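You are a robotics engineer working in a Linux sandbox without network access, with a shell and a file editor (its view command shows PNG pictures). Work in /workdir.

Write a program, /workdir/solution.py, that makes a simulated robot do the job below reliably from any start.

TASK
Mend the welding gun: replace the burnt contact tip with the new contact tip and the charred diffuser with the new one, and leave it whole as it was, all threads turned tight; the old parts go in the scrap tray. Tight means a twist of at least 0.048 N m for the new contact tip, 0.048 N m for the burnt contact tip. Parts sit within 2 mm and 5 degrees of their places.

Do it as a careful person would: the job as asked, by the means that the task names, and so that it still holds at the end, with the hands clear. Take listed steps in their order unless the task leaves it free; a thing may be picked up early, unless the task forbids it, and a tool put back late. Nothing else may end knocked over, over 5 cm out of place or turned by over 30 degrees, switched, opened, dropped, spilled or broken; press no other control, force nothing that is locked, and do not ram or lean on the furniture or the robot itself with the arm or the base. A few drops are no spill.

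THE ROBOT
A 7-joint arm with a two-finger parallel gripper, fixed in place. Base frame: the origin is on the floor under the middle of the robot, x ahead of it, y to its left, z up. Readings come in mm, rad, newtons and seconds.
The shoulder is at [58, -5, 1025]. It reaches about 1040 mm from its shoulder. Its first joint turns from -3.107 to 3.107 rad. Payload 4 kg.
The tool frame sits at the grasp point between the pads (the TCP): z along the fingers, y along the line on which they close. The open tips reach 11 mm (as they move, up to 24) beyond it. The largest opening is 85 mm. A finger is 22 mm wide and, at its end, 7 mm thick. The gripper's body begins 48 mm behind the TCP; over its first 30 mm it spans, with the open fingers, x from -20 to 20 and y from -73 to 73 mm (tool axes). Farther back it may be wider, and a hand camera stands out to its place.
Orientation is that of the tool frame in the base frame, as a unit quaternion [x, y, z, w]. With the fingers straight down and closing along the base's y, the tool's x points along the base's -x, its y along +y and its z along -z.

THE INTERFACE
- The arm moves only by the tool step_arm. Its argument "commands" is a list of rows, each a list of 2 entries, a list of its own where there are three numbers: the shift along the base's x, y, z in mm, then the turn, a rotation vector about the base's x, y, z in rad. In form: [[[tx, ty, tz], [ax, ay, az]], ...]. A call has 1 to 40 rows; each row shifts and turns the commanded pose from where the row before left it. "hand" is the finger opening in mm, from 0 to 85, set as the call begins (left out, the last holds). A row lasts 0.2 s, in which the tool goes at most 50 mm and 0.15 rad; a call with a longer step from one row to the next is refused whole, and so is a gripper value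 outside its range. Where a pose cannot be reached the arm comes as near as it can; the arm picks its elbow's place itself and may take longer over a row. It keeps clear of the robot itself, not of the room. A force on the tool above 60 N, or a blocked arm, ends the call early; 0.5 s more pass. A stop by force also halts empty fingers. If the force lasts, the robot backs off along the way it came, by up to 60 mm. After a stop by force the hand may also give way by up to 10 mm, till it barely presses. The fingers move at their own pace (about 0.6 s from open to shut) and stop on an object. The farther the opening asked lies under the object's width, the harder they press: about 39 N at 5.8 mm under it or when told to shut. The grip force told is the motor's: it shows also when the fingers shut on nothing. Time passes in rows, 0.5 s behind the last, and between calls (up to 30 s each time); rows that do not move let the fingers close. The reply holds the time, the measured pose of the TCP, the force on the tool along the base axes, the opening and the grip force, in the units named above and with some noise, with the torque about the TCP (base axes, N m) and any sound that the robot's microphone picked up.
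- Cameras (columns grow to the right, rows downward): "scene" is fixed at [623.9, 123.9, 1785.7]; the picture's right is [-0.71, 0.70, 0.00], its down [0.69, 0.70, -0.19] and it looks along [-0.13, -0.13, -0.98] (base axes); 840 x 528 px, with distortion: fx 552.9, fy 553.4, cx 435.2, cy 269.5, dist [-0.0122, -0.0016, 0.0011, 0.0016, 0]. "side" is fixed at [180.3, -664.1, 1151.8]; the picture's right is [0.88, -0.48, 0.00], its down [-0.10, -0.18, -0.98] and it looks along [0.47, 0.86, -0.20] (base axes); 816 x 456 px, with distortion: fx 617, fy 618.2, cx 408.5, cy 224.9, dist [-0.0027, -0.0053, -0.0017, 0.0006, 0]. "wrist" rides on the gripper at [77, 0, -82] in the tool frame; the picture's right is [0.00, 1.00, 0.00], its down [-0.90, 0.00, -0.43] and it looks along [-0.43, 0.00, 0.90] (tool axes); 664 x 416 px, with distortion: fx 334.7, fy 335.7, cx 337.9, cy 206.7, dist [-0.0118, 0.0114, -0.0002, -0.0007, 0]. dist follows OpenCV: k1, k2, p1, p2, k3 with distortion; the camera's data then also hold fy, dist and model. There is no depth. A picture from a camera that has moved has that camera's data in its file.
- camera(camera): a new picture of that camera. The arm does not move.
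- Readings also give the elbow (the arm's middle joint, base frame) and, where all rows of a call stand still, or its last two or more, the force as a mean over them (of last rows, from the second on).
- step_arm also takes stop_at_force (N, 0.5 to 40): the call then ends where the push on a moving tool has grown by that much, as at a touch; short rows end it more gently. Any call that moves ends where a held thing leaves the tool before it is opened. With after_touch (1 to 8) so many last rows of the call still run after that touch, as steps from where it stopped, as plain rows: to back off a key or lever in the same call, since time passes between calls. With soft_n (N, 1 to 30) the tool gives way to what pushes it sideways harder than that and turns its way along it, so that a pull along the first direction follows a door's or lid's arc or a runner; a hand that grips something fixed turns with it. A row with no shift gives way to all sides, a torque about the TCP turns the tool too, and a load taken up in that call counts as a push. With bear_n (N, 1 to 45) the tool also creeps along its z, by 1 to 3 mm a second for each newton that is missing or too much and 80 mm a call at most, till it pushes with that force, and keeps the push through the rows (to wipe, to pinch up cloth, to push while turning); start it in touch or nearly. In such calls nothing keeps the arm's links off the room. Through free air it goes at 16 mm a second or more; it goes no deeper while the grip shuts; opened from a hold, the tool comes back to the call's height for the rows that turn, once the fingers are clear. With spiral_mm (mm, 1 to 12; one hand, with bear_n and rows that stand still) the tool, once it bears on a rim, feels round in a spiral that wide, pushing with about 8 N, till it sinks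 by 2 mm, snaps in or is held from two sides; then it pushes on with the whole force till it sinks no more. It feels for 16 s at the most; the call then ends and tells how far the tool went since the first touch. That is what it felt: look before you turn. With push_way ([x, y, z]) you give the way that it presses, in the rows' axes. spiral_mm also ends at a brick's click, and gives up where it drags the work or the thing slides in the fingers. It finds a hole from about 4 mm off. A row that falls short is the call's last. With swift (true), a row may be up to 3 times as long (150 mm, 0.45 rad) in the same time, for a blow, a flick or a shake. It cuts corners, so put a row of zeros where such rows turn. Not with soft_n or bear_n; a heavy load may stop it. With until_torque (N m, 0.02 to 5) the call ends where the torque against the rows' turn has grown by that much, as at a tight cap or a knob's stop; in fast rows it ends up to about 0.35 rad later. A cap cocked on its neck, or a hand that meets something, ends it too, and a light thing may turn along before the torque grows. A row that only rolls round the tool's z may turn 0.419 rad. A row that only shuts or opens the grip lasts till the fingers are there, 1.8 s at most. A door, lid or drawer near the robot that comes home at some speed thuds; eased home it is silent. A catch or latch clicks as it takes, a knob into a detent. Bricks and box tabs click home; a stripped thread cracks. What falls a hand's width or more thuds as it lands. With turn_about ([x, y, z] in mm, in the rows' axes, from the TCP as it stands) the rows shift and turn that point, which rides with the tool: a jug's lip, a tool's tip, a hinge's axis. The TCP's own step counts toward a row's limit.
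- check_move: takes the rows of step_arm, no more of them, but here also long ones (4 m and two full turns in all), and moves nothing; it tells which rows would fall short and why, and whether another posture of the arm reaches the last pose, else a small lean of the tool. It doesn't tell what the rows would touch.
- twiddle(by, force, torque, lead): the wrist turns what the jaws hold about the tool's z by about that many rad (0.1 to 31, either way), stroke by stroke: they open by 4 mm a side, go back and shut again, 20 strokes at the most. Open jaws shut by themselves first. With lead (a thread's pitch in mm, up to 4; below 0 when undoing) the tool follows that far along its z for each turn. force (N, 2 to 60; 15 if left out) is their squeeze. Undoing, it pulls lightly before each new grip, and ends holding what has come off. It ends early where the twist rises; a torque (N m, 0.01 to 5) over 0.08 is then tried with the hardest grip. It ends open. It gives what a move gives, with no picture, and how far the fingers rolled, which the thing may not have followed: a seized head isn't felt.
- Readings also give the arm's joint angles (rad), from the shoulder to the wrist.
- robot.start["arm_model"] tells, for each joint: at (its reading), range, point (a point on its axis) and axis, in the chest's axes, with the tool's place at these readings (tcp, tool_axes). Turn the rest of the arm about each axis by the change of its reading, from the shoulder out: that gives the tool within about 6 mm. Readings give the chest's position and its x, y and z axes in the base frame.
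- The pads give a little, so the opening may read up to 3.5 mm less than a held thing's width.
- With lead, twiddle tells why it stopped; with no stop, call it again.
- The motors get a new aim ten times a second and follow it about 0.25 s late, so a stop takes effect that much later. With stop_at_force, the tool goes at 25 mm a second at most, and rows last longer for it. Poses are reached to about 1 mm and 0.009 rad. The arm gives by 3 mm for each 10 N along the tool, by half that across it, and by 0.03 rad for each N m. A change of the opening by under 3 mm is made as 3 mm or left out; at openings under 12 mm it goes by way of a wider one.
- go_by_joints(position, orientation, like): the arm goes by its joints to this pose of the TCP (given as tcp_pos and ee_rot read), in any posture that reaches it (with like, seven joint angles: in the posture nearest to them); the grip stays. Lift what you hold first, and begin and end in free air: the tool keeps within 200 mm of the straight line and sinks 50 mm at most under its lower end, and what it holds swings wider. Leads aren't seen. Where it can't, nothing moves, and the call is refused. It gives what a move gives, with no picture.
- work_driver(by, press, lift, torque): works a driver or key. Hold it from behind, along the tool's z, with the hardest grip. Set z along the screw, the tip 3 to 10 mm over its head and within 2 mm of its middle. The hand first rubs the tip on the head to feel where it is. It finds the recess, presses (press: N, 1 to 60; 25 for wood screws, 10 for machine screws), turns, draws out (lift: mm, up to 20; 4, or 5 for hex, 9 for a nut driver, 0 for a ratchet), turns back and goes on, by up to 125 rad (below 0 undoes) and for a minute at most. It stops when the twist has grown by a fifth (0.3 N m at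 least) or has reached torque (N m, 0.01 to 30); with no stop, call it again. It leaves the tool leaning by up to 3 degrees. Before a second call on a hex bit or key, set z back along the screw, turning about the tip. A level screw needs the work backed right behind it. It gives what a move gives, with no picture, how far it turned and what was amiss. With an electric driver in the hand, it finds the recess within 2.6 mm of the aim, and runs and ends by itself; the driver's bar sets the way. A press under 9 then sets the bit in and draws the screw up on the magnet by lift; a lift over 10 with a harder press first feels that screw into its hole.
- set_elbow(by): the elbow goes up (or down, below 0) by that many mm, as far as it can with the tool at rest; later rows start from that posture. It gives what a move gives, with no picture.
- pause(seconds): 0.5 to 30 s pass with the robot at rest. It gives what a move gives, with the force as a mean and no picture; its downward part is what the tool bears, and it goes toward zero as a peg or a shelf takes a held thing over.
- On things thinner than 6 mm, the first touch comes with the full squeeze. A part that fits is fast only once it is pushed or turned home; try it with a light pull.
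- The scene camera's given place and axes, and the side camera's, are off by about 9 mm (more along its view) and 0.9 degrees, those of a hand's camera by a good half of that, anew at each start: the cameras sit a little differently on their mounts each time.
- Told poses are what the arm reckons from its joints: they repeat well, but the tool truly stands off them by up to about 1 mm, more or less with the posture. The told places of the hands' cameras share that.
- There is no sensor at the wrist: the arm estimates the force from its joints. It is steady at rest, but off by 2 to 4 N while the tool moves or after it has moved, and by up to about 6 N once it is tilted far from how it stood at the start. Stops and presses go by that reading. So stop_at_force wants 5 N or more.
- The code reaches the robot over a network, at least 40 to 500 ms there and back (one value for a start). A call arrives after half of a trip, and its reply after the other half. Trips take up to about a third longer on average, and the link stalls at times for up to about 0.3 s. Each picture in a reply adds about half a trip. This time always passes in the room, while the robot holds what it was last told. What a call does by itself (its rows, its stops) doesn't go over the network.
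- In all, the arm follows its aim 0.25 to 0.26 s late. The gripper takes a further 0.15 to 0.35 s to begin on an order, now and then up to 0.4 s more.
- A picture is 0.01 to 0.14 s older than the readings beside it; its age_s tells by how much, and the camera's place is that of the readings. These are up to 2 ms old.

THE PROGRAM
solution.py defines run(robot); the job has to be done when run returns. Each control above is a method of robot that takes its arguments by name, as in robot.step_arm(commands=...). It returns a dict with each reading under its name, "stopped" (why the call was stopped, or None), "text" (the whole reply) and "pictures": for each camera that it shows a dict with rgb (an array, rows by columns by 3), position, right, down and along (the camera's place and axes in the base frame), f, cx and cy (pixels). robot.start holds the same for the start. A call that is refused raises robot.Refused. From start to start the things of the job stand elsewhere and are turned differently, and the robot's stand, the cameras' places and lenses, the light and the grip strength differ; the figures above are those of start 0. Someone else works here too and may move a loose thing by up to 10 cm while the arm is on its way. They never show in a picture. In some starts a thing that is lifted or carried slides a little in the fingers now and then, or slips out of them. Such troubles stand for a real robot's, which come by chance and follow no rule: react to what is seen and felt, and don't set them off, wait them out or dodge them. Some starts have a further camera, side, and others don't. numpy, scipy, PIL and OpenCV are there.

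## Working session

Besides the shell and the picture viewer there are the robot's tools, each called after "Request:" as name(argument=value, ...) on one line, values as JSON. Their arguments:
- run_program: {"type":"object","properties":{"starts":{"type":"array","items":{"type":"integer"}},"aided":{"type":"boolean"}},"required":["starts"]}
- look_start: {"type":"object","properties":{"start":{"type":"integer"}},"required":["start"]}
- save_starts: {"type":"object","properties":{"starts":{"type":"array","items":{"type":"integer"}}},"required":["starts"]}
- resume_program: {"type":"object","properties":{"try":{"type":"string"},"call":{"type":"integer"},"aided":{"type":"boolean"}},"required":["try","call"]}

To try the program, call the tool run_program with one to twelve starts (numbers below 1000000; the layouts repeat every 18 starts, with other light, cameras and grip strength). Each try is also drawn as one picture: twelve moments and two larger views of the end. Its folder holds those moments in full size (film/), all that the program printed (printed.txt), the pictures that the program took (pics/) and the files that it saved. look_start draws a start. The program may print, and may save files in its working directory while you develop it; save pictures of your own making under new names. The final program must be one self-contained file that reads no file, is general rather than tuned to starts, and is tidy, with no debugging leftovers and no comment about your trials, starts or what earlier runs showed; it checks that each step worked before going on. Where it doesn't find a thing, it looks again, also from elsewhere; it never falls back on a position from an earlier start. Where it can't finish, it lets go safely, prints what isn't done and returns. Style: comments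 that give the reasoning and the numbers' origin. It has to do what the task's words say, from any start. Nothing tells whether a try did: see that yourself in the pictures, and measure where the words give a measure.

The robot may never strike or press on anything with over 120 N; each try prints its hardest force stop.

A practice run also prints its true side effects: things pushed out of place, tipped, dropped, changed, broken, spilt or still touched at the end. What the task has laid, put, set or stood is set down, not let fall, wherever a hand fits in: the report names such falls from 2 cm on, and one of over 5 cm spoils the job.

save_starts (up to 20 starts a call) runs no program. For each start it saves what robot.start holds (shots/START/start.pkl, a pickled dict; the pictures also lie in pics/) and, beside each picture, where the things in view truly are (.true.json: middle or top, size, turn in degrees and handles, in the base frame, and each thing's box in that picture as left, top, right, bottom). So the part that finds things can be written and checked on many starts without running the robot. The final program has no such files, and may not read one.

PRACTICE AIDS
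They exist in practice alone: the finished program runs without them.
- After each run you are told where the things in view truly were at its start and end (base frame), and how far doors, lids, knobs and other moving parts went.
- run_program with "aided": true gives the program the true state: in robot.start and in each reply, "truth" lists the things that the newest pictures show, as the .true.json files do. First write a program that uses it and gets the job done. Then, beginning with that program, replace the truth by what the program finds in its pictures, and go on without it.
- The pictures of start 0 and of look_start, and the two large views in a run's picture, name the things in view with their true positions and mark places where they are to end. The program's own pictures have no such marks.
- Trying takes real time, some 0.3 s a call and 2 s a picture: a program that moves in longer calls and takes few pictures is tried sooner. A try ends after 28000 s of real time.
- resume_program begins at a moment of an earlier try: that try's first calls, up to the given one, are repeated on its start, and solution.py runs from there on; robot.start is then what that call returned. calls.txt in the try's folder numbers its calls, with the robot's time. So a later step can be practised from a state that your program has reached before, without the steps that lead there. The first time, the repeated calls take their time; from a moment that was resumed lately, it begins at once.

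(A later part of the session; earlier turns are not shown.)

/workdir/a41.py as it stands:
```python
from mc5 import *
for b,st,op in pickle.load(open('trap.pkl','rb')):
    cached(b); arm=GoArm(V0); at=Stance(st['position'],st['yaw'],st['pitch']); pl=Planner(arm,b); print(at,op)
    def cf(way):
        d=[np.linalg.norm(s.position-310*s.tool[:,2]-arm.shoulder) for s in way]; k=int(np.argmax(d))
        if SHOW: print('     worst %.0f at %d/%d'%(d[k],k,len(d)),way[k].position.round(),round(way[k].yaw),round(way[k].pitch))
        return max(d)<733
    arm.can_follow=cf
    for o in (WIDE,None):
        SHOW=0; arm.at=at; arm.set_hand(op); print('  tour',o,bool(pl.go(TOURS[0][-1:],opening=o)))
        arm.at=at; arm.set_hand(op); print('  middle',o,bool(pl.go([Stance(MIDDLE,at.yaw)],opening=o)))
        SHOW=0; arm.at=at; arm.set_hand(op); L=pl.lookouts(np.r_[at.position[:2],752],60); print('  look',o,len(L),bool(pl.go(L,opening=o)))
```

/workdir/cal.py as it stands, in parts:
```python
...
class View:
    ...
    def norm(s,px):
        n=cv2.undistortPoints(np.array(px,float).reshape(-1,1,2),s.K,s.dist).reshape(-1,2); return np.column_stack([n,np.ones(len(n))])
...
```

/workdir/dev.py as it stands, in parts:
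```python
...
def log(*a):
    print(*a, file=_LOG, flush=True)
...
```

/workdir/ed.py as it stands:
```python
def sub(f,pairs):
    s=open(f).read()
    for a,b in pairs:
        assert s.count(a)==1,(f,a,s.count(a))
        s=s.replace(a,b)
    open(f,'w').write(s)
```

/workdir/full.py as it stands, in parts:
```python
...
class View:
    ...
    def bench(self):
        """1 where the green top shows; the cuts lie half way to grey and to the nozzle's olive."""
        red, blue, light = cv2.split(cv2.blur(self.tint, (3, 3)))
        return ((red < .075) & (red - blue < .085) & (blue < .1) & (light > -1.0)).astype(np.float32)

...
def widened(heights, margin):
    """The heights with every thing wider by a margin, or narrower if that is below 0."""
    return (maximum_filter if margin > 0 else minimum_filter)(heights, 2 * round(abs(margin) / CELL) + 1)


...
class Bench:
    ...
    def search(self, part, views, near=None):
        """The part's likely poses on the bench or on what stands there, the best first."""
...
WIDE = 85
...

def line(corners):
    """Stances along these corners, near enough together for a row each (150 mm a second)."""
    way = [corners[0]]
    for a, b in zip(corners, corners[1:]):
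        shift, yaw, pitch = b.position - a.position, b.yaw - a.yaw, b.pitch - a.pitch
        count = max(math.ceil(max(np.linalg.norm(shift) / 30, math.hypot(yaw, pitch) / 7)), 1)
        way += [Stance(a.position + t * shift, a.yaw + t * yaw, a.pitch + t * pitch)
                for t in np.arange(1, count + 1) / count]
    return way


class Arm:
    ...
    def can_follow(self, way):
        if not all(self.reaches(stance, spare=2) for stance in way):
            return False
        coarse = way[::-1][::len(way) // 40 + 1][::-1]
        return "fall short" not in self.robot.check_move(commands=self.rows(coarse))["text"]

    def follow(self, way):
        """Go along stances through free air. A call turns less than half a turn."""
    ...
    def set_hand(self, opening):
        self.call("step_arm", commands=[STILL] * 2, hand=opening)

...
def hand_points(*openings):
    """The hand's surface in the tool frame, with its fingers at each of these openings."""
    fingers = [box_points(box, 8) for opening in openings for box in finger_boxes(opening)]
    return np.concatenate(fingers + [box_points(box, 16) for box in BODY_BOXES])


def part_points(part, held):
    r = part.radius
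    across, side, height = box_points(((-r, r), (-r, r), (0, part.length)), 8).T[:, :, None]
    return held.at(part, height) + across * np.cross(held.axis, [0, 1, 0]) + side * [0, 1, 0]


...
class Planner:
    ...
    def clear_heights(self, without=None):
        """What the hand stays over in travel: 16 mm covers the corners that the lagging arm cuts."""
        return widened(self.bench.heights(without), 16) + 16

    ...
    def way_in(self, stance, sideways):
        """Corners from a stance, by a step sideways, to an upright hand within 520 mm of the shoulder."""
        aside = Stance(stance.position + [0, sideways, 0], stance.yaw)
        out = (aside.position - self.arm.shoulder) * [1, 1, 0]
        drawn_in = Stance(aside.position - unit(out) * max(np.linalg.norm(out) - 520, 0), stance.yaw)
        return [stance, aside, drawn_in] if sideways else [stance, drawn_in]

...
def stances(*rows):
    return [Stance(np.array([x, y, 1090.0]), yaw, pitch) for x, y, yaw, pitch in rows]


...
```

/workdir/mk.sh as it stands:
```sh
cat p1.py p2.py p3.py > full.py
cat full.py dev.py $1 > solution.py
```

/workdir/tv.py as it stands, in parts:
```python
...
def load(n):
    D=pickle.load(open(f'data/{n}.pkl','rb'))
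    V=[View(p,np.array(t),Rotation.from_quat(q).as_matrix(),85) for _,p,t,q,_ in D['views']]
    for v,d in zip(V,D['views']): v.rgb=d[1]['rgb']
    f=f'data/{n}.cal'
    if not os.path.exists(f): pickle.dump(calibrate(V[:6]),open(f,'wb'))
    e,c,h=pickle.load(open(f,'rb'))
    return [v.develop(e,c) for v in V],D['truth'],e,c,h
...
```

Request:
run_program(starts=[137,138,139,142,143,147], aided=true)

```text
start 137: the program ran to its end; ended at 1640 s after 766 calls; force stops 0; side effects: none; picture: runs/036_start137/film.png
truly, at the start (base frame, mm): new diffuser middle [753.0, -14.0, 751.0], turned -159.0 degrees; new contact tip middle [533.0, 94.0, 746.0], turned -5.0 degrees; gas nozzle middle [630.0, 50.0, 874.0], turned -90.0 degrees; burnt contact tip middle [630.0, 50.0, 892.0], turned -90.0 degrees; scrap tray top [483.0, 308.0, 744.0], turned -69.0 degrees
truly, at the end (base frame, mm): new diffuser middle [548.0, -298.0, 750.0], turned -64.0 degrees; new contact tip middle [596.0, -327.0, 746.0], turned 0.0 degrees; gas nozzle middle [496.0, -103.0, 753.0], turned 0.0 degrees; burnt contact tip middle [630.0, 50.0, 892.0], turned -90.0 degrees; charred diffuser middle [630.0, 50.0, 869.0], turned -89.0 degrees; scrap tray top [483.0, 308.0, 744.0], turned -69.0 degrees; scrap tray middle [483.0, 308.0, 754.0], turned -69.0 degrees
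room 0; ok 0; ok 0; ok 0; ok 2; ok 3; ok 1; The gun is mended and the old parts are in the scrap tray.
cpu 168 elbow 1134 {'LOST': 14, 'LOOK_OVER': 2, 'left the tool': 5, '-> None': 3, 'take #': 18, 'thud': 1, 'blocked': 1}

start 138: the program ran to its end; ended at 1289 s after 593 calls; force stops 0; side effects: none; picture: runs/036_start138/film.png
truly, at the start (base frame, mm): new diffuser middle [761.0, 10.0, 751.0], turned -59.0 degrees; new contact tip middle [602.0, -111.0, 746.0], turned 87.0 degrees; gas nozzle middle [680.0, 150.0, 874.0], turned -90.0 degrees; burnt contact tip middle [680.0, 150.0, 892.0], turned -90.0 degrees; scrap tray top [573.0, 365.0, 744.0], turned -123.0 degrees
truly, at the end (base frame, mm): new diffuser middle [617.0, -204.0, 750.0], turned 15.0 degrees; new contact tip middle [587.0, 38.0, 746.0], turned 150.0 degrees; gas nozzle middle [727.0, 172.0, 753.0], turned 175.0 degrees; burnt contact tip middle [680.0, 150.0, 892.0], turned -90.0 degrees; charred diffuser middle [680.0, 150.0, 869.0], turned -89.0 degrees; scrap tray top [573.0, 365.0, 744.0], turned -123.0 degrees; scrap tray middle [573.0, 365.0, 754.0], turned -123.0 degrees
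room 0; ok 0; ok 0; ok 1; ok 0; ok 0; FAILED gas nozzle the hand can't get at the gas nozzle; The gun is mended and the old parts are in the scrap tray.
cpu 118 elbow 1062 {'LOST': 11, 'left the tool': 2, 'take #': 14, 'blocked': 1}

start 139: the program ran to its end; ended at 1016 s after 473 calls; force stops 0; side effects: wg diffuser on the floor; picture: runs/036_start139/film.png
truly, at the start (base frame, mm): new diffuser middle [528.0, 148.0, 751.0], turned 56.0 degrees; new contact tip middle [769.0, -55.0, 746.0], turned -116.0 degrees; gas nozzle middle [630.0, 50.0, 874.0], turned -90.0 degrees; burnt contact tip middle [630.0, 50.0, 892.0], turned -90.0 degrees; scrap tray top [479.0, 304.0, 744.0], turned -108.0 degrees
truly, at the end (base frame, mm): new diffuser middle [298.0, -247.0, 11.0], turned 27.0 degrees; new contact tip middle [663.0, 50.0, 754.0], turned 48.0 degrees; gas nozzle middle [534.0, -62.0, 778.0], turned -90.0 degrees; burnt contact tip middle [630.0, 50.0, 892.0], turned -90.0 degrees; charred diffuser middle [630.0, 50.0, 869.0], turned -90.0 degrees; scrap tray top [479.0, 304.0, 744.0], turned -108.0 degrees; leaflet middle [929.0, 45.0, 873.0], turned -91.0 degrees; scrap tray middle [479.0, 304.0, 754.0], turned -108.0 degrees
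room 0; ok 0; ok 0; FAILED new contact tip the hand can't be brought high over the bench; The gun is mended and the old parts are in the scrap tray.
cpu 126 elbow 1118 {'LOST': 4, 'LOOK_OVER': 4, 'left the tool': 2, '-> None': 15, 'take #': 7, 'thud': 3, 'blocked': 1}

start 142: the program ran to its end; ended at 1175 s after 652 calls; force stops 0; side effects: none; picture: runs/036_start142/film.png
truly, at the start (base frame, mm): new diffuser middle [670.0, 158.0, 751.0], turned -145.0 degrees; new contact tip middle [630.0, -162.0, 746.0], turned 169.0 degrees; gas nozzle middle [580.0, 150.0, 874.0], turned -90.0 degrees; burnt contact tip middle [580.0, 150.0, 892.0], turned -90.0 degrees; scrap tray top [474.0, 418.0, 744.0], turned -54.0 degrees
truly, at the end (base frame, mm): new diffuser middle [448.0, 84.0, 749.0], turned -179.0 degrees; new contact tip middle [483.0, -22.0, 746.0], turned -90.0 degrees; gas nozzle middle [420.0, 181.0, 753.0], turned -75.0 degrees; burnt contact tip middle [580.0, 150.0, 892.0], turned -90.0 degrees; charred diffuser middle [580.0, 150.0, 869.0], turned -90.0 degrees; scrap tray top [474.0, 419.0, 744.0], turned -54.0 degrees; leaflet middle [862.0, 116.0, 873.0], turned -77.0 degrees
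room 0; ok 1; ok 1; ok 0; ok 1; ok 0; ok 0; The gun is mended and the old parts are in the scrap tray.
cpu 125 elbow 1112 {'LOST': 11, 'left the tool': 1, 'take #': 15, 'blocked': 1}

start 143: the program ran to its end; ended at 1117 s after 663 calls; force stops 0; side effects: none; picture: runs/036_start143/film.png
truly, at the start (base frame, mm): new diffuser middle [548.0, 86.0, 751.0], turned 9.0 degrees; new contact tip middle [626.0, 142.0, 746.0], turned 176.0 degrees; gas nozzle middle [680.0, 150.0, 874.0], turned -90.0 degrees; burnt contact tip middle [680.0, 150.0, 892.0], turned -90.0 degrees; scrap tray top [563.0, 351.0, 744.0], turned -83.0 degrees; scrap tray middle [563.0, 351.0, 754.0], turned -83.0 degrees
truly, at the end (base frame, mm): new diffuser middle [556.0, 84.0, 750.0], turned 30.0 degrees; new contact tip middle [525.0, 185.0, 746.0], turned 166.0 degrees; gas nozzle middle [644.0, -185.0, 753.0], turned -165.0 degrees; burnt contact tip middle [680.0, 150.0, 892.0], turned -90.0 degrees; charred diffuser middle [680.0, 150.0, 869.0], turned -89.0 degrees; scrap tray top [563.0, 351.0, 744.0], turned -83.0 degrees; scrap tray middle [563.0, 351.0, 754.0], turned -83.0 degrees
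room 1; ok 0; ok 0; ok 1; ok 0; ok 1; The gun is mended and the old parts are in the scrap tray.
cpu 124 elbow 1098 {'LOST': 11, 'left the tool': 1, 'take #': 16, 'blocked': 1}

start 147: the program ran to its end; ended at 896 s after 514 calls; force stops 0; side effects: none; picture: runs/036_start147/film.png
truly, at the start (base frame, mm): new diffuser middle [618.0, -77.0, 751.0], turned -88.0 degrees; new contact tip middle [545.0, -10.0, 746.0], turned -74.0 degrees; gas nozzle middle [680.0, 200.0, 874.0], turned -90.0 degrees; burnt contact tip middle [680.0, 200.0, 892.0], turned -90.0 degrees; scrap tray top [564.0, 454.0, 744.0], turned -118.0 degrees
truly, at the end (base frame, mm): new diffuser middle [631.0, -113.0, 749.0], turned 0.0 degrees; new contact tip middle [672.0, 220.0, 754.0], turned 5.0 degrees; gas nozzle middle [577.0, 82.0, 753.0], turned 30.0 degrees; burnt contact tip middle [680.0, 200.0, 892.0], turned -90.0 degrees; charred diffuser middle [680.0, 200.0, 869.0], turned -90.0 degrees; scrap tray top [563.0, 454.0, 744.0], turned -118.0 degrees
room 0; ok 0; ok 0; FAILED new contact tip the hand can't get at the new contact tip; ok 1; ok 0; The gun is mended and the old parts are in the scrap tray.
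cpu 111 elbow 1159 {'LOST': 9, 'left the tool': 2, 'take #': 13, 'blocked': 1}
```

```bash
cd /workdir && for s in 138 139 147; do echo "== $s"; n=$(grep -n "^TRIAL" runs/036_start$s/log.txt | cut -d: -f1 | while read k; do if tail -n +$k runs/036_start$s/log.txt | grep -m1 "^RESULT" | grep -q failed; then echo $k; fi; done | tail -1); tail -n +$n runs/036_start$s/log.txt | sed '/^RESULT/q' | grep -v "refine\|closed\|lifted" | cut -c1-190 | head -22; done; echo; for s in 137 138 139 142 143 147; do grep -B3 "left the tool" runs/036_start$s/log.txt | grep "left the tool\|grip \|shut" | cut -c1-150; done
```

```text
== 138
TRIAL gas nozzle at [727.8 172.  753.4] heading -94 skew -9 pitch 0 [-8.  0.  2.]
   shut 78.1 [0.9, 1.6, -0.7]
   laid 78.1 [ 1.  -0.5  1.1]
LOST #554 1180s gas nozzle
   #556 1185s pause {'seconds': 2} [731.4, 172.0, 804.6] F [0.1, 1.1, -0.5] w 39.7 
   search gas nozzle [85, 86] [([728.0, 172.0, 753.0], 'L-95', (0.35)), ([729.0, 197.0, 779.0], 'S1', (0.13)), ([713.0, 147.0, 761.0], 'L65', (0.13))] 
  inspect gas nozzle -> (array([728.1, 171.6, 753.4]), '0.35', ' err [ 1.1 -0.4  0.4] tilt 90')
   lies [-0.8  0.  -0.4] yaw 175.0 side grips 0
   search gas nozzle [87, 88] [([728.0, 172.0, 753.0], 'L-95', (0.39)), ([727.0, 163.0, 779.0], 'S1', (0.22)), ([726.0, 162.0, 779.0], 'S1', (0.21))] 
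  inspect gas nozzle -> (array([728.2, 172. , 753.4]), '0.39', ' err [1.2 0.  0.4] tilt 90')
take #572 1224s gas nozzle
  approach 0 opening 39.0 None None
pull_clear #572 1224s gas nozzle
  approach 0 opening 85 None None
  approach 0 opening 39.0 None None
pull_clear #572 1224s gas nozzle
  approach 1 opening 85 skew 81 pitch 0 [-8.  0.  2.]
LOST #578 1248s gas nozzle
   #580 1253s pause {'seconds': 2} [736.1, 169.8, 800.4] F [-0.1, 0.5, -0.1] w 38.7 
   search gas nozzle [89, 90] [([728.0, 171.0, 753.0], 'L-95', (0.35)), ([733.0, 197.0, 779.0], 'S1', (0.12)), ([636.0, 174.0, 753.0], 'L90', (0.09))] 
  inspect gas nozzle -> (array([727.8, 171.5, 753.4]), '0.35', ' err [ 0.8 -0.5  0.4] tilt 90')
take #588 1272s gas nozzle
== 139
TRIAL new contact tip at [666.9  45.1 754.2] heading -114 skew -18 pitch 24 [ 2. -0. 21.]
   shut 12.0 [-1.9, 0.7, 1.8]
   laid 12.0 [0.5 0.3 1.4]
LOST #471 1011s new contact tip
   #473 1015s pause {'seconds': 2} [683.1, 28.3, 808.4] F [-2.1, 1.8, -0.1] w 25.6 
  inspect new contact tip -> None
LOOK_OVER #473 1015s
RESULT failed the hand can't be brought high over the bench
== 147
TRIAL new contact tip at [633.7 277.8 746.1] heading -65 skew -18 pitch 0 [ 8.  -0.  17.5]
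   shut 11.9 [-0.3, -0.4, 1.4]
   #280 482s step_arm {} [626.7, 276.4, 796.5] F [-0.8, 0.6, 3.2] w 1.2 stopped in row 21: the held thing left the tool
   slipped in setup
LOST #280 482s new contact tip
   #282 486s pause {'seconds': 2} [626.6, 276.6, 796.3] F [-0.8, 0.6, 3.4] w 26.1 
   search new contact tip [53, 54] [([664.0, 203.0, 754.0], 'L-68', (0.3)), ([656.0, 215.0, 766.0], 'S1', (0.19)), ([590.0, 390.0, 750.0], 'L68', (0.04))] 
   search new contact tip [55, 56] [([664.0, 202.0, 754.0], 'L-69', (0.54)), ([662.0, 205.0, 766.0], 'S1', (0.28)), ([658.0, 212.0, 766.0], 'S1', (0.25))] 
  inspect new contact tip -> (array([664.3, 202. , 754.1]), '0.54', ' err [ 0.3 -2.   0.1] tilt 90')
  inspect new contact tip -> (array([664.3, 202. , 754.1]), '0.54', ' err [ 0.3 -2.   0.1] tilt 90')
   lies [ 30.3 -73.8   7.9] yaw 21.0 side grips 0
   search new contact tip [57, 58] [([664.0, 202.0, 754.0], 'L-69', (0.54)), ([659.0, 210.0, 766.0], 'S1', (0.26)), ([659.0, 210.0, 766.0], 'S1', (0.26))] 
  inspect new contact tip -> (array([664.1, 202.3, 754.1]), '0.54', ' err [ 0.1 -1.7  0.1] tilt 90')
take #302 516s new contact tip
  approach 0 opening 26 None None
pull_clear #302 516s new contact tip
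  approach 5 opening 50 skew -81 pitch 45 [ 4.   0.  22.3]
   shut 0.0 [-0.5, 1.0, 0.8]
LOST #314 546s new contact tip
   #316 550s pause {'seconds': 2} [614.6, 173.1, 817.3] F [-1.8, -0.2, 2.4] w 26.1 
   search new contact tip [59, 60] [([671.0, 218.0, 754.0], 'L-87', (0.33)), ([666.0, 199.0, 766.0], 'S1', (0.17)), ([688.0, 57.0, 758.0], 'S1', (0.15))] 
   search new contact tip [61, 62] [([672.0, 219.0, 754.0], 'L-86', (0.48)), ([670.0, 222.0, 766.0], 'S1', (0.27)), ([669.0, 222.0, 766.0], 'S1', (0.25))] 

   #443 945s step_arm {'hand': 0} [611.4, -168.0, 764.6] F [0.2, 0.3, -0.6] w 12.1 stopped in row 2: the held thing left the tool
   shut 12.1 [1.3, 0.8, 0.3]
  grip new contact tip [ 604.8 -165.7  765.2] yaw 165 pitch -0 w 12.1 f 49 [ 4.2  0.  18.8] -90
   #463 984s step_arm {} [519.0, -139.8, 789.3] F [-0.8, -0.2, -0.5] w 0.0 stopped in row 8: the held thing left the tool
   shut 77.5 [1.1, -0.2, 0.6]
   #539 1140s step_arm {} [696.8, 79.9, 808.0] F [-0.1, 0.5, -0.7] w 66.8 stopped in row 24: the held thing left the tool
   shut 25.2 [2.0, 0.2, -0.9]
  grip gas nozzle [761.8  88.8 767.5] yaw 77 pitch 12 w 25.2 f 49 [-13.3  -0.   17.8] 78
   #579 1235s step_arm {} [711.6, 45.7, 935.5] F [-0.3, 0.5, -0.1] w 0.0 heard: thud | stopped in row 9: the held thing left the tool
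   shut 25.7 [-0.4, 0.7, -1.1]
  grip gas nozzle [533.3 -85.8 769.4] yaw 165 pitch 0 w 25.7 f 49 [-2.9  0.  16.5] 90
   #631 1349s step_arm {} [533.1, -86.2, 808.3] F [0.6, -0.4, -2.4] w 0.0 stopped in row 6: the held thing left the tool
   shut 22.1 [0.3, -0.6, 1.0]
   #273 616s step_arm {} [725.2, -42.8, 810.4] F [0.6, -0.4, 0.4] w 0.0 stopped in row 8: the held thing left the tool
   shut 12.0 [0.2, 1.4, 2.8]
   #409 891s step_arm {} [550.8, 152.0, 791.9] F [-0.3, -0.3, 0.7] w 0.0 stopped in row 5: the held thing left the tool
   shut 19.2 [-1.2, -0.1, -1.5]
  grip new diffuser [529.5 147.8 767.8] yaw 180 pitch -0 w 19.2 f 48 [-0.5  0.  16.6] 0
   #242 520s step_arm {} [496.9, -164.9, 810.6] F [-2.2, 2.8, 0.0] w 0.0 stopped in row 20: the held thing left the tool
   shut 35.6 [-0.7, 1.5, -1.6]
   #394 872s step_arm {} [599.5, -130.4, 817.1] F [-1.2, 1.6, -1.1] w 12.8 heard: thud | stopped in row 13: the held thing left the tool
   shut 36.4 [-0.2, -0.1, 1.1]
   #368 667s step_arm {} [728.1, 183.9, 806.9] F [-0.3, -1.1, 0.1] w 18.7 stopped in row 18: the held thing left the tool
   shut 12.0 [0.6, -0.4, 1.8]
  grip new contact tip [624.9 125.8 767.4] yaw 86 pitch 12 w 12.0 f 53 [-11.6  -0.   23.9] 78
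   #147 268s step_arm {} [592.2, -151.4, 788.3] F [-0.2, 0.0, 1.8] w 0.0 stopped in row 23: the held thing left the tool
   #153 270s step_arm {'hand': 0} [542.3, 112.8, 765.7] F [-2.2, -0.4, 4.0] w 0.0 stopped in row 2: the held thing left the tool
   shut 11.9 [-0.3, -0.4, 1.4]
   #280 482s step_arm {} [626.7, 276.4, 796.5] F [-0.8, 0.6, 3.2] w 1.2 stopped in row 21: the held thing left the tool
```

```bash
cd /workdir && grep -n "def clear_heights" -A62 p3.py
```

```text
329:    def clear_heights(self, without=None):
330-        """What the hand stays over in travel: 16 mm covers the corners that the lagging arm cuts."""
331-        return widened(self.bench.heights(without), 16) + 16
332-
333-    def go(self, stances, before=lambda stance: stance, opening=None):
334-        """Travel to the place `before` the first of these stances that can be reached, and return it."""
335-        arm = self.arm
336-        points = hand_points(min(round(arm.opening), opening or WIDE))
337-        if arm.part:
338-            points = np.concatenate([points, part_points(arm.part, arm.held)])
339-        start, heights = arm.stance, self.clear_heights(arm.part)
340-        # Far out the arm can't rise much. So it may have to draw in to turn the hand,
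341-        # and from behind the gun it has to go sideways first, past the torch.
342-        for leave, arrive, stance in itertools.product((0, -110, 110), (0, -110, 110), stances[:12]):
343-            goal = before(stance)
344-            routes = [self.way_in(start, leave) + self.way_in(goal, arrive)[::-1]]
345-            # A steeply leaning hand that turned could pass in line with the forearm and flip it.
346-            flips = max(abs(start.pitch), abs(goal.pitch)) > 40 and abs(goal.yaw - start.yaw) > 20
347-            if not (leave or arrive or flips):
348-                routes.insert(0, [start, goal])
349-            for corners in routes:
350-                way = self.over(corners, points, heights)
351-                if arm.can_follow(way + [stance]):
352-                    if opening and opening < arm.opening - 3:     # it travels with the narrower hand
353-                        arm.set_hand(opening)
354-                    arm.follow(way)
355-                    if opening and opening > arm.opening + 3:
356-                        arm.set_hand(opening)
357-                    return stance
358-        return None
359-
360-    def way_in(self, stance, sideways):
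361-        """Corners from a stance, by a step sideways, to an upright hand within 520 mm of the shoulder."""
362-        aside = Stance(stance.position + [0, sideways, 0], stance.yaw)
363-        out = (aside.position - self.arm.shoulder) * [1, 1, 0]
364-        drawn_in = Stance(aside.position - unit(out) * max(np.linalg.norm(out) - 520, 0), stance.yaw)
365-        return [stance, aside, drawn_in] if sideways else [stance, drawn_in]
366-
367-    @staticmethod
368-    def over(corners, points, heights):
369-        """The way along the corners, lifted in one arch that is no higher than it has to be."""
370-        straight = line(corners)
371-        low = np.array([stance.position[2] for stance in straight])
372-        high = low + maximum_filter([max(sunk(s.place(points), heights), 0.0) for s in straight], 3)
373-        arch = np.minimum(np.maximum.accumulate(high), np.maximum.accumulate(high[::-1])[::-1])
374-        lifted = [stance.raised(by) for stance, by in zip(straight, arch - low)]
375-        # A corner that comes twice is a row of rest, which keeps the ends of the way upright.
376-        return line([corners[0], lifted[0], *lifted, lifted[-1], corners[-1]])[1:]
377-
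378-    def lookouts(self, point, distance, unlike=None):
379-        """Stances with a free view of a point, and 30 degrees from the view `unlike`, if given."""
380-        arm = self.arm
381-        points = hand_points(round(arm.opening) if arm.part else WIDE)
382-        heights, clear, options = self.bench.heights(arm.part), self.clear_heights(arm.part), []
383-        for (yaw, cost), pitch, back in itertools.product(self.yaws(point, range(0, 360, 30)),
384-                                                          (0, -25, 25), (0, 25, 50, 100, 150)):
385-            stance = Stance.putting([0, 0, distance + back], point, yaw, pitch)
386-            eye = stance.place(View.LENS_AT)
387-            if unlike and unit(eye - point) @ unit(unlike.eye - point) > math.cos(math.radians(30)):
388-                continue
389-            if arm.reaches(stance.raised(20)) and sunk(stance.place(points), clear) <= 0:
390-                cost += back / 10 + abs(pitch) / 4 + 30 * self.bench.hides(point, eye, heights)
391-                options.append((cost, stance))
```

```bash
cd /workdir && python - <<'E'
from ed import sub
s=open('p3.py').read()
a=s.index("    def clear_heights(self"); b=s.index("    def way_in(self")
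s=s[:a]+'''    def clear_heights(self, without, pace=1.0):
        """What the hand stays over in travel: at full pace the lagging arm cuts corners by up to 16 mm."""
        return widened(self.bench.heights(without), 16 * pace) + 16 * pace

    def go(self, stances, before=lambda stance: stance, opening=None):
        """Travel to the place `before` the first of these stances that can be reached, and return it."""
        arm = self.arm
        points = hand_points(min(round(arm.opening), opening or WIDE))
        if arm.part:
            points = np.concatenate([points, part_points(arm.part, arm.held)])
        for pace in (1.0, 0.35):      # going slowly, the hand can pass closer
            heights = self.clear_heights(arm.part, pace)
            for stance, corners in self.routes(stances[:12], before):
                way = self.over(corners, points, heights, pace)
                if arm.can_follow(way + [stance]):
                    if opening and opening < arm.opening - 3:     # it travels with the narrower hand
                        arm.set_hand(opening)
                    arm.follow(way)
                    if opening and opening > arm.opening + 3:
                        arm.set_hand(opening)
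                    return stance
        return None

    def routes(self, stances, before):
        """Each stance with the corners of a route to it, the plainest routes first.

        Far out the arm can't rise much. So it may have to draw in to turn the
        hand, and behind the gun it has to go sideways to get past the torch.
        """
        start = self.arm.stance
        for leave, arrive, stance in itertools.product((0, -110, 110), (0, -110, 110), stances):
            goal = before(stance)
            # A steeply leaning hand that turned could pass in line with the forearm and flip it.
            flips = max(abs(start.pitch), abs(goal.pitch)) > 40 and abs(goal.yaw - start.yaw) > 20
            if not (leave or arrive or flips):
                yield stance, [start, goal]
            yield stance, self.way_in(start, leave) + self.way_in(goal, arrive)[::-1]

'''+s[b:]
open('p3.py','w').write(s)
sub('p3.py',[
("def over(corners, points, heights):","def over(corners, points, heights, pace):"),
("straight = line(corners)","straight = line(corners, pace)"),
("lifted[-1], corners[-1]])[1:]","lifted[-1], corners[-1]], pace)[1:]"),
('''def line(corners):
    """Stances along these corners, near enough together for a row each (150 mm a second)."""''','''def line(corners, pace=1.0):
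    """Stances along these corners, a row apart; the full pace is 150 mm or 35 degrees a second."""'''),
("count = max(math.ceil(max(np.linalg.norm(shift) / 30, math.hypot(yaw, pitch) / 7)), 1)","count = max(math.ceil(max(np.linalg.norm(shift) / 30, math.hypot(yaw, pitch) / 7) / pace), 1)"),
])
sub('a41.py',[("for b,st,op in pickle.load(open('trap.pkl','rb')):","TR=pickle.load(open('trap.pkl','rb')); TR.append((TR[2][0],dict(position=np.array([683.1,28.3,808.4]),yaw=138,pitch=24),25.6))\nfor b,st,op in TR:")])
E
sh mk.sh xw.py; export OMP_NUM_THREADS=1 OPENBLAS_NUM_THREADS=1 MALLOC_TRIM_THRESHOLD_=400000000 MALLOC_MMAP_THRESHOLD_=400000000; time python a41.py | tail -7; cp mc_last.pkl mc_x.pkl;  time timeout 570 python mc5.py mc_x.pkl; awk 'length>108' full.py
```

```text
Stance(position=array([683.1,  28.3, 808.4]), yaw=138, pitch=24) 25.6
  tour 85 True
  middle 85 True
  look 85 25 True
  tour None True
  middle None True
  look None 25 True
11 10 [('look1', 2), ('none', 8)]
199 ['look1'] 4 new diffuser [764. 237. 750.]
413 ['look1'] 9 new diffuser [905. 332. 750.]
real	0m1.575s
user	0m1.375s
sys	0m0.092s

real	0m4.925s
user	0m7.497s
sys	0m0.099s
```

```bash
cd /workdir && cat > a44.py <<'E'
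import re,glob,pickle,os,numpy as np
np.set_printoptions(precision=0,suppress=True)
for d in sorted(glob.glob('runs/0[12]?_*')+glob.glob('runs/03?_*')):
    if not os.path.exists(d+'/rec.pkl') or not os.path.exists(d+'/log.txt'): continue
    L=open(d+'/log.txt').read().split('\n'); ev=[]
    for i,l in enumerate(L):
        if 'left the tool' in l and "'hand': 0" not in l:
            m=re.match(r'\s+#(\d+) \d+s \w+ \{.*?\} (\[.*?\])',l)
            part=next((re.search(r'(new contact tip|burnt contact tip|new diffuser|charred diffuser|gas nozzle)',k).group(1) for k in L[i::-1] if re.match(r'(take|TRIAL|pull_clear) .*(tip|diffuser|nozzle)',k)),None)
            lean=next((k.split()[-1] if 'grip' in k else 'ends' for k in L[i::-1] if k.startswith('  grip') or k.startswith('pull_clear') or k.startswith('TRIAL')),None)
            if m and part: ev.append((int(m.group(1)),np.array(eval(m.group(2))),part,lean))
    if not ev: continue
    R=pickle.load(open(d+'/rec.pkl','rb'))['rec']
    for n,p,part,lean in ev:
        t=next((t for r in R if r['call']>n for t in (r['truth'] or []) if t['name']==part and 'centre' in t),None)
        print(d[5:],'#%d'%n,part[:11],lean,p,'->',t and (np.array(t['centre']),t['tilt'],'d %.0f'%np.linalg.norm((t['centre']-p)[:2])))
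E
python a44.py | sed 's/array//'
```

```text
024_start36 #32 gas nozzle 0 [602. -15. 816.] -> (([604.,  46., 753.]), 90, 'd 61')
025_start42 #88 burnt conta -90 [474. 119. 838.] -> (([492.,  77., 746.]), 90, 'd 46')
025_start45 #209 gas nozzle -0 [561.  92. 920.] -> (([466., 183., 753.]), 90, 'd 131')
027_start29 #395 new contact 90 [622.  69. 992.] -> (([630.,  50., 897.]), 0, 'd 20')
028_start19 #30 gas nozzle -0 [630. 151. 977.] -> (([628., 150., 889.]), 3, 'd 2')
028_start19 #172 new contact 90 [560.  81. 888.] -> (([557.,  60., 746.]), 90, 'd 21')
029_start30 #232 gas nozzle -0 [673. 169. 961.] -> (([681., 151., 877.]), 2, 'd 20')
030_start100 #167 new contact 90 [571.  90. 897.] -> (([577.,  77., 746.]), 90, 'd 14')
030_start105 #160 new contact -78 [643.  67. 884.] -> (([708., 140., 746.]), 90, 'd 97')
030_start30 #33 gas nozzle -0 [595. 176. 909.] -> (([540., 202., 778.]), 0, 'd 61')
030_start30 #160 new contact 90 [569. -88. 807.] -> (([ 548., -112.,  746.]), 90, 'd 32')
030_start30 #235 gas nozzle 0 [ 679.  149. 1010.] -> (([525., 180., 753.]), 90, 'd 157')
030_start30 #280 gas nozzle 90 [540. 154. 865.] -> (([563., 130., 753.]), 90, 'd 34')
031_start115 #33 gas nozzle -0 [460. -10. 892.] -> (([470.,  -2., 778.]), 0, 'd 13')
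031_start119 #168 new contact 102 [583.  64. 970.] -> (([659., -90., 760.]), 89, 'd 172')
032_start119 #196 new diffuse -0 [ 650. -181.  814.] -> (([ 711., -261.,  750.]), 90, 'd 101')
032_start130 #269 new contact 102 [766. 155. 893.] -> (([751., 127., 746.]), 90, 'd 32')
034_start133 #253 new contact ends [547. -70. 796.] -> (([550., -56., 746.]), 90, 'd 14')
034_start135 #37 gas nozzle -0 [552.  83. 917.] -> (([258., -99.,  13.]), 90, 'd 346')
034_start135 #484 new diffuse ends [562.  26. 952.] -> (([ 376., -283.,   10.]), 90, 'd 360')
034_start136 #480 gas nozzle -0 [595.  70. 818.] -> (([580.,  80., 753.]), 90, 'd 18')
034_start136 #523 gas nozzle ends [624. 164. 950.] -> None
035_start137 #134 gas nozzle 102 [532.   4. 883.] -> (([502., -22., 778.]), 0, 'd 40')
035_start138 #228 new contact ends [704.  99. 963.] -> (([714., 105., 746.]), 90, 'd 11')
035_start138 #250 new contact 90 [727. 100. 804.] -> (([724., 100., 746.]), 90, 'd 3')
035_start138 #490 new contact ends [588.  23. 787.] -> (([572.,  55., 746.]), 90, 'd 36')
035_start138 #515 new contact 90 [610. -61. 823.] -> (([604., -43., 746.]), 90, 'd 19')
035_start141 #158 new contact ends [482. -17. 815.] -> (([467., -39., 746.]), 90, 'd 27')
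035_start141 #410 new contact ends [518. 442. 811.] -> (([522., 466., 746.]), 90, 'd 24')
035_start141 #487 gas nozzle ends [522. -35. 807.] -> (([504., -45., 753.]), 90, 'd 21')
036_start137 #463 new contact -90 [ 519. -140.  789.] -> (([ 546., -149.,  746.]), 90, 'd 29')
036_start137 #539 gas nozzle ends [697.  80. 808.] -> (([766., 104., 753.]), 90, 'd 73')
036_start137 #579 gas nozzle 78 [712.  46. 936.] -> (([618.,   4., 753.]), 90, 'd 102')
036_start137 #631 gas nozzle 90 [533. -86. 808.] -> (([ 481., -276.,  753.]), 90, 'd 197')
036_start138 #273 new diffuse ends [725. -43. 810.] -> (([ 694., -117.,  750.]), 90, 'd 80')
036_start138 #409 new contact ends [551. 152. 792.] -> (([537., 134., 746.]), 90, 'd 23')
036_start139 #242 new diffuse 0 [ 497. -165.  811.] -> (([ 298., -247.,   11.]), 0, 'd 215')
036_start139 #394 new contact ends [ 600. -130.  817.] -> (([637., -59., 746.]), 90, 'd 81')
036_start142 #368 new contact ends [728. 184. 807.] -> (([720., 167., 746.]), 90, 'd 19')
036_start143 #147 new contact 78 [ 592. -151.  788.] -> (([ 591., -136.,  746.]), 90, 'd 15')
036_start147 #280 new contact ends [627. 276. 796.] -> (([664., 204., 754.]), 90, 'd 81')
```

```bash
cd /workdir && sh mk.sh && cp full.py good_037pre.py && python -c "import solution"; rm -f log.txt
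```

```text
(no output)
```

Request:
run_program(starts=[148,149,150,151,152,153,154,155,156,157,158,159], aided=true)

```text
start 148: the program ran to its end; ended at 802 s after 280 calls; force stops 0; side effects: none; picture: runs/037_start148/film.png
truly, at the start (base frame, mm): new diffuser middle [585.0, 191.0, 751.0], turned -30.0 degrees; new contact tip middle [722.0, 109.0, 746.0], turned -97.0 degrees; gas nozzle middle [680.0, 200.0, 874.0], turned -90.0 degrees; burnt contact tip middle [680.0, 200.0, 892.0], turned -90.0 degrees; scrap tray top [549.0, 457.0, 744.0], turned -70.0 degrees
truly, at the end (base frame, mm): new diffuser middle [680.0, 200.0, 869.0], turned -30.0 degrees; new contact tip middle [680.0, 200.0, 892.0], turned -89.0 degrees; gas nozzle middle [680.0, 200.0, 874.0], turned -93.0 degrees; burnt contact tip middle [538.0, 483.0, 762.0], turned -33.0 degrees; charred diffuser middle [559.0, 431.0, 755.0], turned -52.0 degrees; scrap tray top [549.0, 457.0, 744.0], turned -70.0 degrees
The gun is mended and the old parts are in the scrap tray.
cpu 63 elbow 950 {'LOST': 1, 'take #': 7, 'snap': 1}

start 149: the program ran to its end; ended at 764 s after 287 calls; force stops 0; side effects: none; picture: runs/037_start149/film.png
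truly, at the start (base frame, mm): new diffuser middle [588.0, 122.0, 751.0], turned -69.0 degrees; new contact tip middle [559.0, 261.0, 746.0], turned 158.0 degrees; gas nozzle middle [630.0, 200.0, 874.0], turned -90.0 degrees; burnt contact tip middle [630.0, 200.0, 892.0], turned -90.0 degrees; scrap tray top [481.0, 454.0, 744.0], turned -94.0 degrees
truly, at the end (base frame, mm): new diffuser middle [630.0, 200.0, 869.0], turned -68.0 degrees; new contact tip middle [630.0, 200.0, 892.0], turned -139.0 degrees; gas nozzle middle [630.0, 200.0, 874.0], turned -88.0 degrees; burnt contact tip middle [482.0, 478.0, 762.0], turned -121.0 degrees; scrap tray top [481.0, 454.0, 744.0], turned -94.0 degrees
The gun is mended and the old parts are in the scrap tray.
cpu 69 elbow 1045 {'LOST': 1, 'take #': 7, 'snap': 1}

start 150: the program ran to its end; ended at 727 s after 269 calls; force stops 0; side effects: none; picture: runs/037_start150/film.png
truly, at the start (base frame, mm): new diffuser middle [640.0, -186.0, 751.0], turned 20.0 degrees; new contact tip middle [678.0, -111.0, 746.0], turned -70.0 degrees; gas nozzle middle [580.0, 50.0, 874.0], turned -90.0 degrees; burnt contact tip middle [580.0, 50.0, 892.0], turned -90.0 degrees; scrap tray top [446.0, 172.0, 744.0], turned -70.0 degrees
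truly, at the end (base frame, mm): new diffuser middle [580.0, 50.0, 869.0], turned 21.0 degrees; new contact tip middle [580.0, 50.0, 892.0], turned -91.0 degrees; gas nozzle middle [580.0, 50.0, 874.0], turned -88.0 degrees; burnt contact tip middle [436.0, 198.0, 762.0], turned -122.0 degrees; charred diffuser middle [454.0, 145.0, 755.0], turned -75.0 degrees; scrap tray top [446.0, 172.0, 744.0], turned -70.0 degrees; scrap tray middle [446.0, 172.0, 754.0], turned -70.0 degrees; leaflet middle [857.0, 76.0, 873.0], turned -97.0 degrees
The gun is mended and the old parts are in the scrap tray.
cpu 63 elbow 1060 {'take #': 6, 'snap': 1}

start 151: the program ran to its end; ended at 754 s after 285 calls; force stops 0; side effects: none; picture: runs/037_start151/film.png
truly, at the start (base frame, mm): new diffuser middle [604.0, 110.0, 751.0], turned -149.0 degrees; new contact tip middle [669.0, 8.0, 746.0], turned 93.0 degrees; gas nozzle middle [530.0, 50.0, 874.0], turned -90.0 degrees; burnt contact tip middle [530.0, 50.0, 892.0], turned -90.0 degrees; scrap tray top [388.0, 257.0, 744.0], turned -102.0 degrees
truly, at the end (base frame, mm): new diffuser middle [530.0, 50.0, 869.0], turned -149.0 degrees; new contact tip middle [530.0, 50.0, 892.0], turned 99.0 degrees; gas nozzle middle [530.0, 50.0, 874.0], turned -91.0 degrees; burnt contact tip middle [392.0, 280.0, 762.0], turned -114.0 degrees; charred diffuser middle [383.0, 230.0, 755.0], turned -90.0 degrees; scrap tray top [388.0, 257.0, 744.0], turned -102.0 degrees; scrap tray middle [388.0, 257.0, 754.0], turned -102.0 degrees; leaflet middle [861.0, 99.0, 873.0], turned -90.0 degrees
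The gun is mended and the old parts are in the scrap tray.
cpu 67 elbow 1066 {'LOST': 1, 'left the tool': 1, 'take #': 7, 'snap': 1}

start 152: the program ran to its end; ended at 747 s after 265 calls; force stops 0; side effects: none; picture: runs/037_start152/film.png
truly, at the start (base frame, mm): new diffuser middle [566.0, 145.0, 751.0], turned 140.0 degrees; new contact tip middle [495.0, 184.0, 746.0], turned 39.0 degrees; gas nozzle middle [580.0, 250.0, 874.0], turned -90.0 degrees; burnt contact tip middle [580.0, 250.0, 892.0], turned -90.0 degrees; scrap tray top [450.0, 336.0, 744.0], turned -77.0 degrees
truly, at the end (base frame, mm): new diffuser middle [580.0, 250.0, 869.0], turned 139.0 degrees; new contact tip middle [580.0, 250.0, 892.0], turned -72.0 degrees; gas nozzle middle [580.0, 250.0, 874.0], turned -92.0 degrees; burnt contact tip middle [442.0, 363.0, 762.0], turned -136.0 degrees; charred diffuser middle [456.0, 310.0, 755.0], turned -75.0 degrees; scrap tray top [450.0, 336.0, 744.0], turned -77.0 degrees; leaflet middle [801.0, 191.0, 873.0], turned -80.0 degrees; scrap tray middle [450.0, 336.0, 754.0], turned -77.0 degrees
The gun is mended and the old parts are in the scrap tray.
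cpu 64 elbow 1103 {'take #': 6, 'snap': 1}

start 153: the program ran to its end; ended at 756 s after 242 calls; force stops 0; side effects: none; picture: runs/037_start153/film.png
truly, at the start (base frame, mm): new diffuser middle [542.0, 8.0, 751.0], turned 83.0 degrees; new contact tip middle [603.0, -33.0, 746.0], turned -169.0 degrees; gas nozzle middle [630.0, 50.0, 874.0], turned -90.0 degrees; burnt contact tip middle [630.0, 50.0, 892.0], turned -90.0 degrees; scrap tray top [488.0, 306.0, 744.0], turned -107.0 degrees; scrap tray middle [488.0, 306.0, 754.0], turned -107.0 degrees
truly, at the end (base frame, mm): new diffuser middle [630.0, 50.0, 869.0], turned 84.0 degrees; new contact tip middle [630.0, 50.0, 892.0], turned 106.0 degrees; gas nozzle middle [630.0, 50.0, 874.0], turned -88.0 degrees; burnt contact tip middle [495.0, 329.0, 762.0], turned -150.0 degrees; charred diffuser middle [479.0, 281.0, 755.0], turned -75.0 degrees; scrap tray top [488.0, 306.0, 744.0], turned -107.0 degrees; scrap tray middle [488.0, 306.0, 754.0], turned -107.0 degrees
The gun is mended and the old parts are in the scrap tray.
cpu 64 elbow 1076 {'take #': 6, 'snap': 1}

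start 154: the program ran to its end; ended at 868 s after 312 calls; force stops 0; side effects: none; picture: runs/037_start154/film.png
truly, at the start (base frame, mm): new diffuser middle [476.0, -66.0, 751.0], turned 162.0 degrees; new contact tip middle [607.0, 18.0, 746.0], turned -7.0 degrees; gas nozzle middle [680.0, 150.0, 874.0], turned -90.0 degrees; burnt contact tip middle [680.0, 150.0, 892.0], turned -90.0 degrees; scrap tray top [536.0, 376.0, 744.0], turned -71.0 degrees
truly, at the end (base frame, mm): new diffuser middle [680.0, 150.0, 869.0], turned 147.0 degrees; new contact tip middle [680.0, 150.0, 892.0], turned -107.0 degrees; gas nozzle middle [680.0, 150.0, 874.0], turned -90.0 degrees; burnt contact tip middle [526.0, 403.0, 762.0], turned 60.0 degrees; charred diffuser middle [544.0, 351.0, 755.0], turned -75.0 degrees; scrap tray top [536.0, 376.0, 744.0], turned -71.0 degrees; scrap tray middle [536.0, 376.0, 754.0], turned -71.0 degrees
The gun is mended and the old parts are in the scrap tray.
cpu 67 elbow 972 {'LOST': 2, 'left the tool': 2, 'take #': 7, 'snap': 1, 'thud': 1}

start 155: the program ran to its end; ended at 716 s after 253 calls; force stops 0; side effects: none; picture: runs/037_start155/film.png
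truly, at the start (base frame, mm): new diffuser middle [753.0, -14.0, 751.0], turned -159.0 degrees; new contact tip middle [533.0, 94.0, 746.0], turned -5.0 degrees; gas nozzle middle [630.0, 50.0, 874.0], turned -90.0 degrees; burnt contact tip middle [630.0, 50.0, 892.0], turned -90.0 degrees; scrap tray top [483.0, 308.0, 744.0], turned -69.0 degrees
truly, at the end (base frame, mm): new diffuser middle [630.0, 50.0, 869.0], turned -145.0 degrees; new contact tip middle [630.0, 50.0, 892.0], turned 59.0 degrees; gas nozzle middle [630.0, 50.0, 874.0], turned -87.0 degrees; burnt contact tip middle [475.0, 334.0, 762.0], turned -134.0 degrees; charred diffuser middle [492.0, 283.0, 755.0], turned -75.0 degrees; scrap tray top [483.0, 308.0, 744.0], turned -69.0 degrees; scrap tray middle [483.0, 308.0, 754.0], turned -69.0 degrees
The gun is mended and the old parts are in the scrap tray.
cpu 60 elbow 975 {'take #': 6, 'snap': 1}

start 156: the program ran to its end; ended at 783 s after 272 calls; force stops 0; side effects: none; picture: runs/037_start156/film.png
truly, at the start (base frame, mm): new diffuser middle [761.0, 10.0, 751.0], turned -59.0 degrees; new contact tip middle [602.0, -111.0, 746.0], turned 87.0 degrees; gas nozzle middle [680.0, 150.0, 874.0], turned -90.0 degrees; burnt contact tip middle [680.0, 150.0, 892.0], turned -90.0 degrees; scrap tray top [573.0, 365.0, 744.0], turned -123.0 degrees
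truly, at the end (base frame, mm): new diffuser middle [680.0, 150.0, 869.0], turned -59.0 degrees; new contact tip middle [680.0, 150.0, 892.0], turned -155.0 degrees; gas nozzle middle [680.0, 150.0, 874.0], turned -88.0 degrees; burnt contact tip middle [592.0, 384.0, 762.0], turned 179.0 degrees; charred diffuser middle [555.0, 344.0, 755.0], turned -90.0 degrees; scrap tray top [573.0, 365.0, 744.0], turned -123.0 degrees; scrap tray middle [573.0, 365.0, 754.0], turned -123.0 degrees
The gun is mended and the old parts are in the scrap tray.
cpu 66 elbow 1078 {'take #': 6, 'snap': 1}

start 157: the program ran to its end; ended at 765 s after 273 calls; force stops 0; side effects: none; picture: runs/037_start157/film.png
truly, at the start (base frame, mm): new diffuser middle [528.0, 148.0, 751.0], turned 56.0 degrees; new contact tip middle [769.0, -55.0, 746.0], turned -116.0 degrees; gas nozzle middle [630.0, 50.0, 874.0], turned -90.0 degrees; burnt contact tip middle [630.0, 50.0, 892.0], turned -90.0 degrees; scrap tray top [479.0, 304.0, 744.0], turned -108.0 degrees
truly, at the end (base frame, mm): new diffuser middle [630.0, 50.0, 869.0], turned 56.0 degrees; new contact tip middle [630.0, 50.0, 892.0], turned 110.0 degrees; gas nozzle middle [630.0, 50.0, 874.0], turned -88.0 degrees; burnt contact tip middle [490.0, 327.0, 762.0], turned -165.0 degrees; charred diffuser middle [469.0, 274.0, 755.0], turned -45.0 degrees; scrap tray top [479.0, 304.0, 744.0], turned -108.0 degrees; scrap tray middle [479.0, 304.0, 754.0], turned -108.0 degrees
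The gun is mended and the old parts are in the scrap tray.
cpu 60 elbow 1070 {'take #': 6, 'snap': 1}

start 158: the program ran to its end; ended at 748 s after 272 calls; force stops 0; side effects: none; picture: runs/037_start158/film.png
truly, at the start (base frame, mm): new diffuser middle [636.0, -198.0, 751.0], turned -133.0 degrees; new contact tip middle [470.0, -39.0, 746.0], turned -18.0 degrees; gas nozzle middle [580.0, 50.0, 874.0], turned -90.0 degrees; burnt contact tip middle [580.0, 50.0, 892.0], turned -90.0 degrees; scrap tray top [465.0, 211.0, 744.0], turned -105.0 degrees
truly, at the end (base frame, mm): new diffuser middle [580.0, 50.0, 869.0], turned -124.0 degrees; new contact tip middle [580.0, 50.0, 892.0], turned -90.0 degrees; gas nozzle middle [580.0, 50.0, 874.0], turned -88.0 degrees; burnt contact tip middle [474.0, 234.0, 762.0], turned -152.0 degrees; charred diffuser middle [457.0, 185.0, 755.0], turned -75.0 degrees; scrap tray top [465.0, 211.0, 744.0], turned -105.0 degrees; scrap tray middle [465.0, 211.0, 754.0], turned -105.0 degrees; leaflet middle [798.0, 80.0, 873.0], turned -95.0 degrees
The gun is mended and the old parts are in the scrap tray.
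cpu 65 elbow 1082 {'take #': 6, 'snap': 1}

start 159: the program ran to its end; ended at 754 s after 286 calls; force stops 0; side effects: none; picture: runs/037_start159/film.png
truly, at the start (base frame, mm): new diffuser middle [526.0, -38.0, 751.0], turned -9.0 degrees; new contact tip middle [458.0, 129.0, 746.0], turned 18.0 degrees; gas nozzle middle [580.0, 150.0, 874.0], turned -90.0 degrees; burnt contact tip middle [580.0, 150.0, 892.0], turned -90.0 degrees; scrap tray top [432.0, 285.0, 744.0], turned -67.0 degrees; scrap tray middle [432.0, 285.0, 754.0], turned -67.0 degrees
truly, at the end (base frame, mm): new diffuser middle [580.0, 150.0, 869.0], turned -8.0 degrees; new contact tip middle [580.0, 150.0, 892.0], turned 104.0 degrees; gas nozzle middle [580.0, 150.0, 874.0], turned -88.0 degrees; burnt contact tip middle [419.0, 309.0, 762.0], turned -121.0 degrees; charred diffuser middle [442.0, 259.0, 755.0], turned -60.0 degrees; scrap tray top [432.0, 285.0, 744.0], turned -67.0 degrees; scrap tray middle [432.0, 285.0, 754.0], turned -67.0 degrees
The gun is mended and the old parts are in the scrap tray.
cpu 64 elbow 1037 {'take #': 7, 'snap': 1}
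```

```bash
cd /workdir && cp full.py solution.py && cmp full.py good_037pre.py && wc solution.py && python -c "import solution; print(solution.run)" && grep -nE "print\(|open\(|debug|DEBUG|truth|trial|start [0-9]|runs/|TODO|XXX" solution.py; awk 'length>108' solution.py | wc -l
```

```text
 1785 10682 86187 solution.py
<function run at 0x7f5e5c7cea20>
662:    def footprint(self, part, pose, margin):
685:            strange &= ~self.footprint(part, pose, 2 + part.radius / 2)
694:                under = self.footprint(part, pose, 1)
697:            heights[self.footprint(NOZZLE, self.seat(NOZZLE), 1)] = NOZZLE.seat + NOZZLE.length + 8
715:                possible &= ~self.footprint(other, there, 3)
1778:            print(f"Stopped: {trouble}. Not done: " + "; ".join(name for name, _ in steps[number:]) + ".")
1781:        print("The gun is mended and the old parts are in the scrap tray.")
1785:        print(f"The hand could not be drawn back: {trouble}.")
0
```

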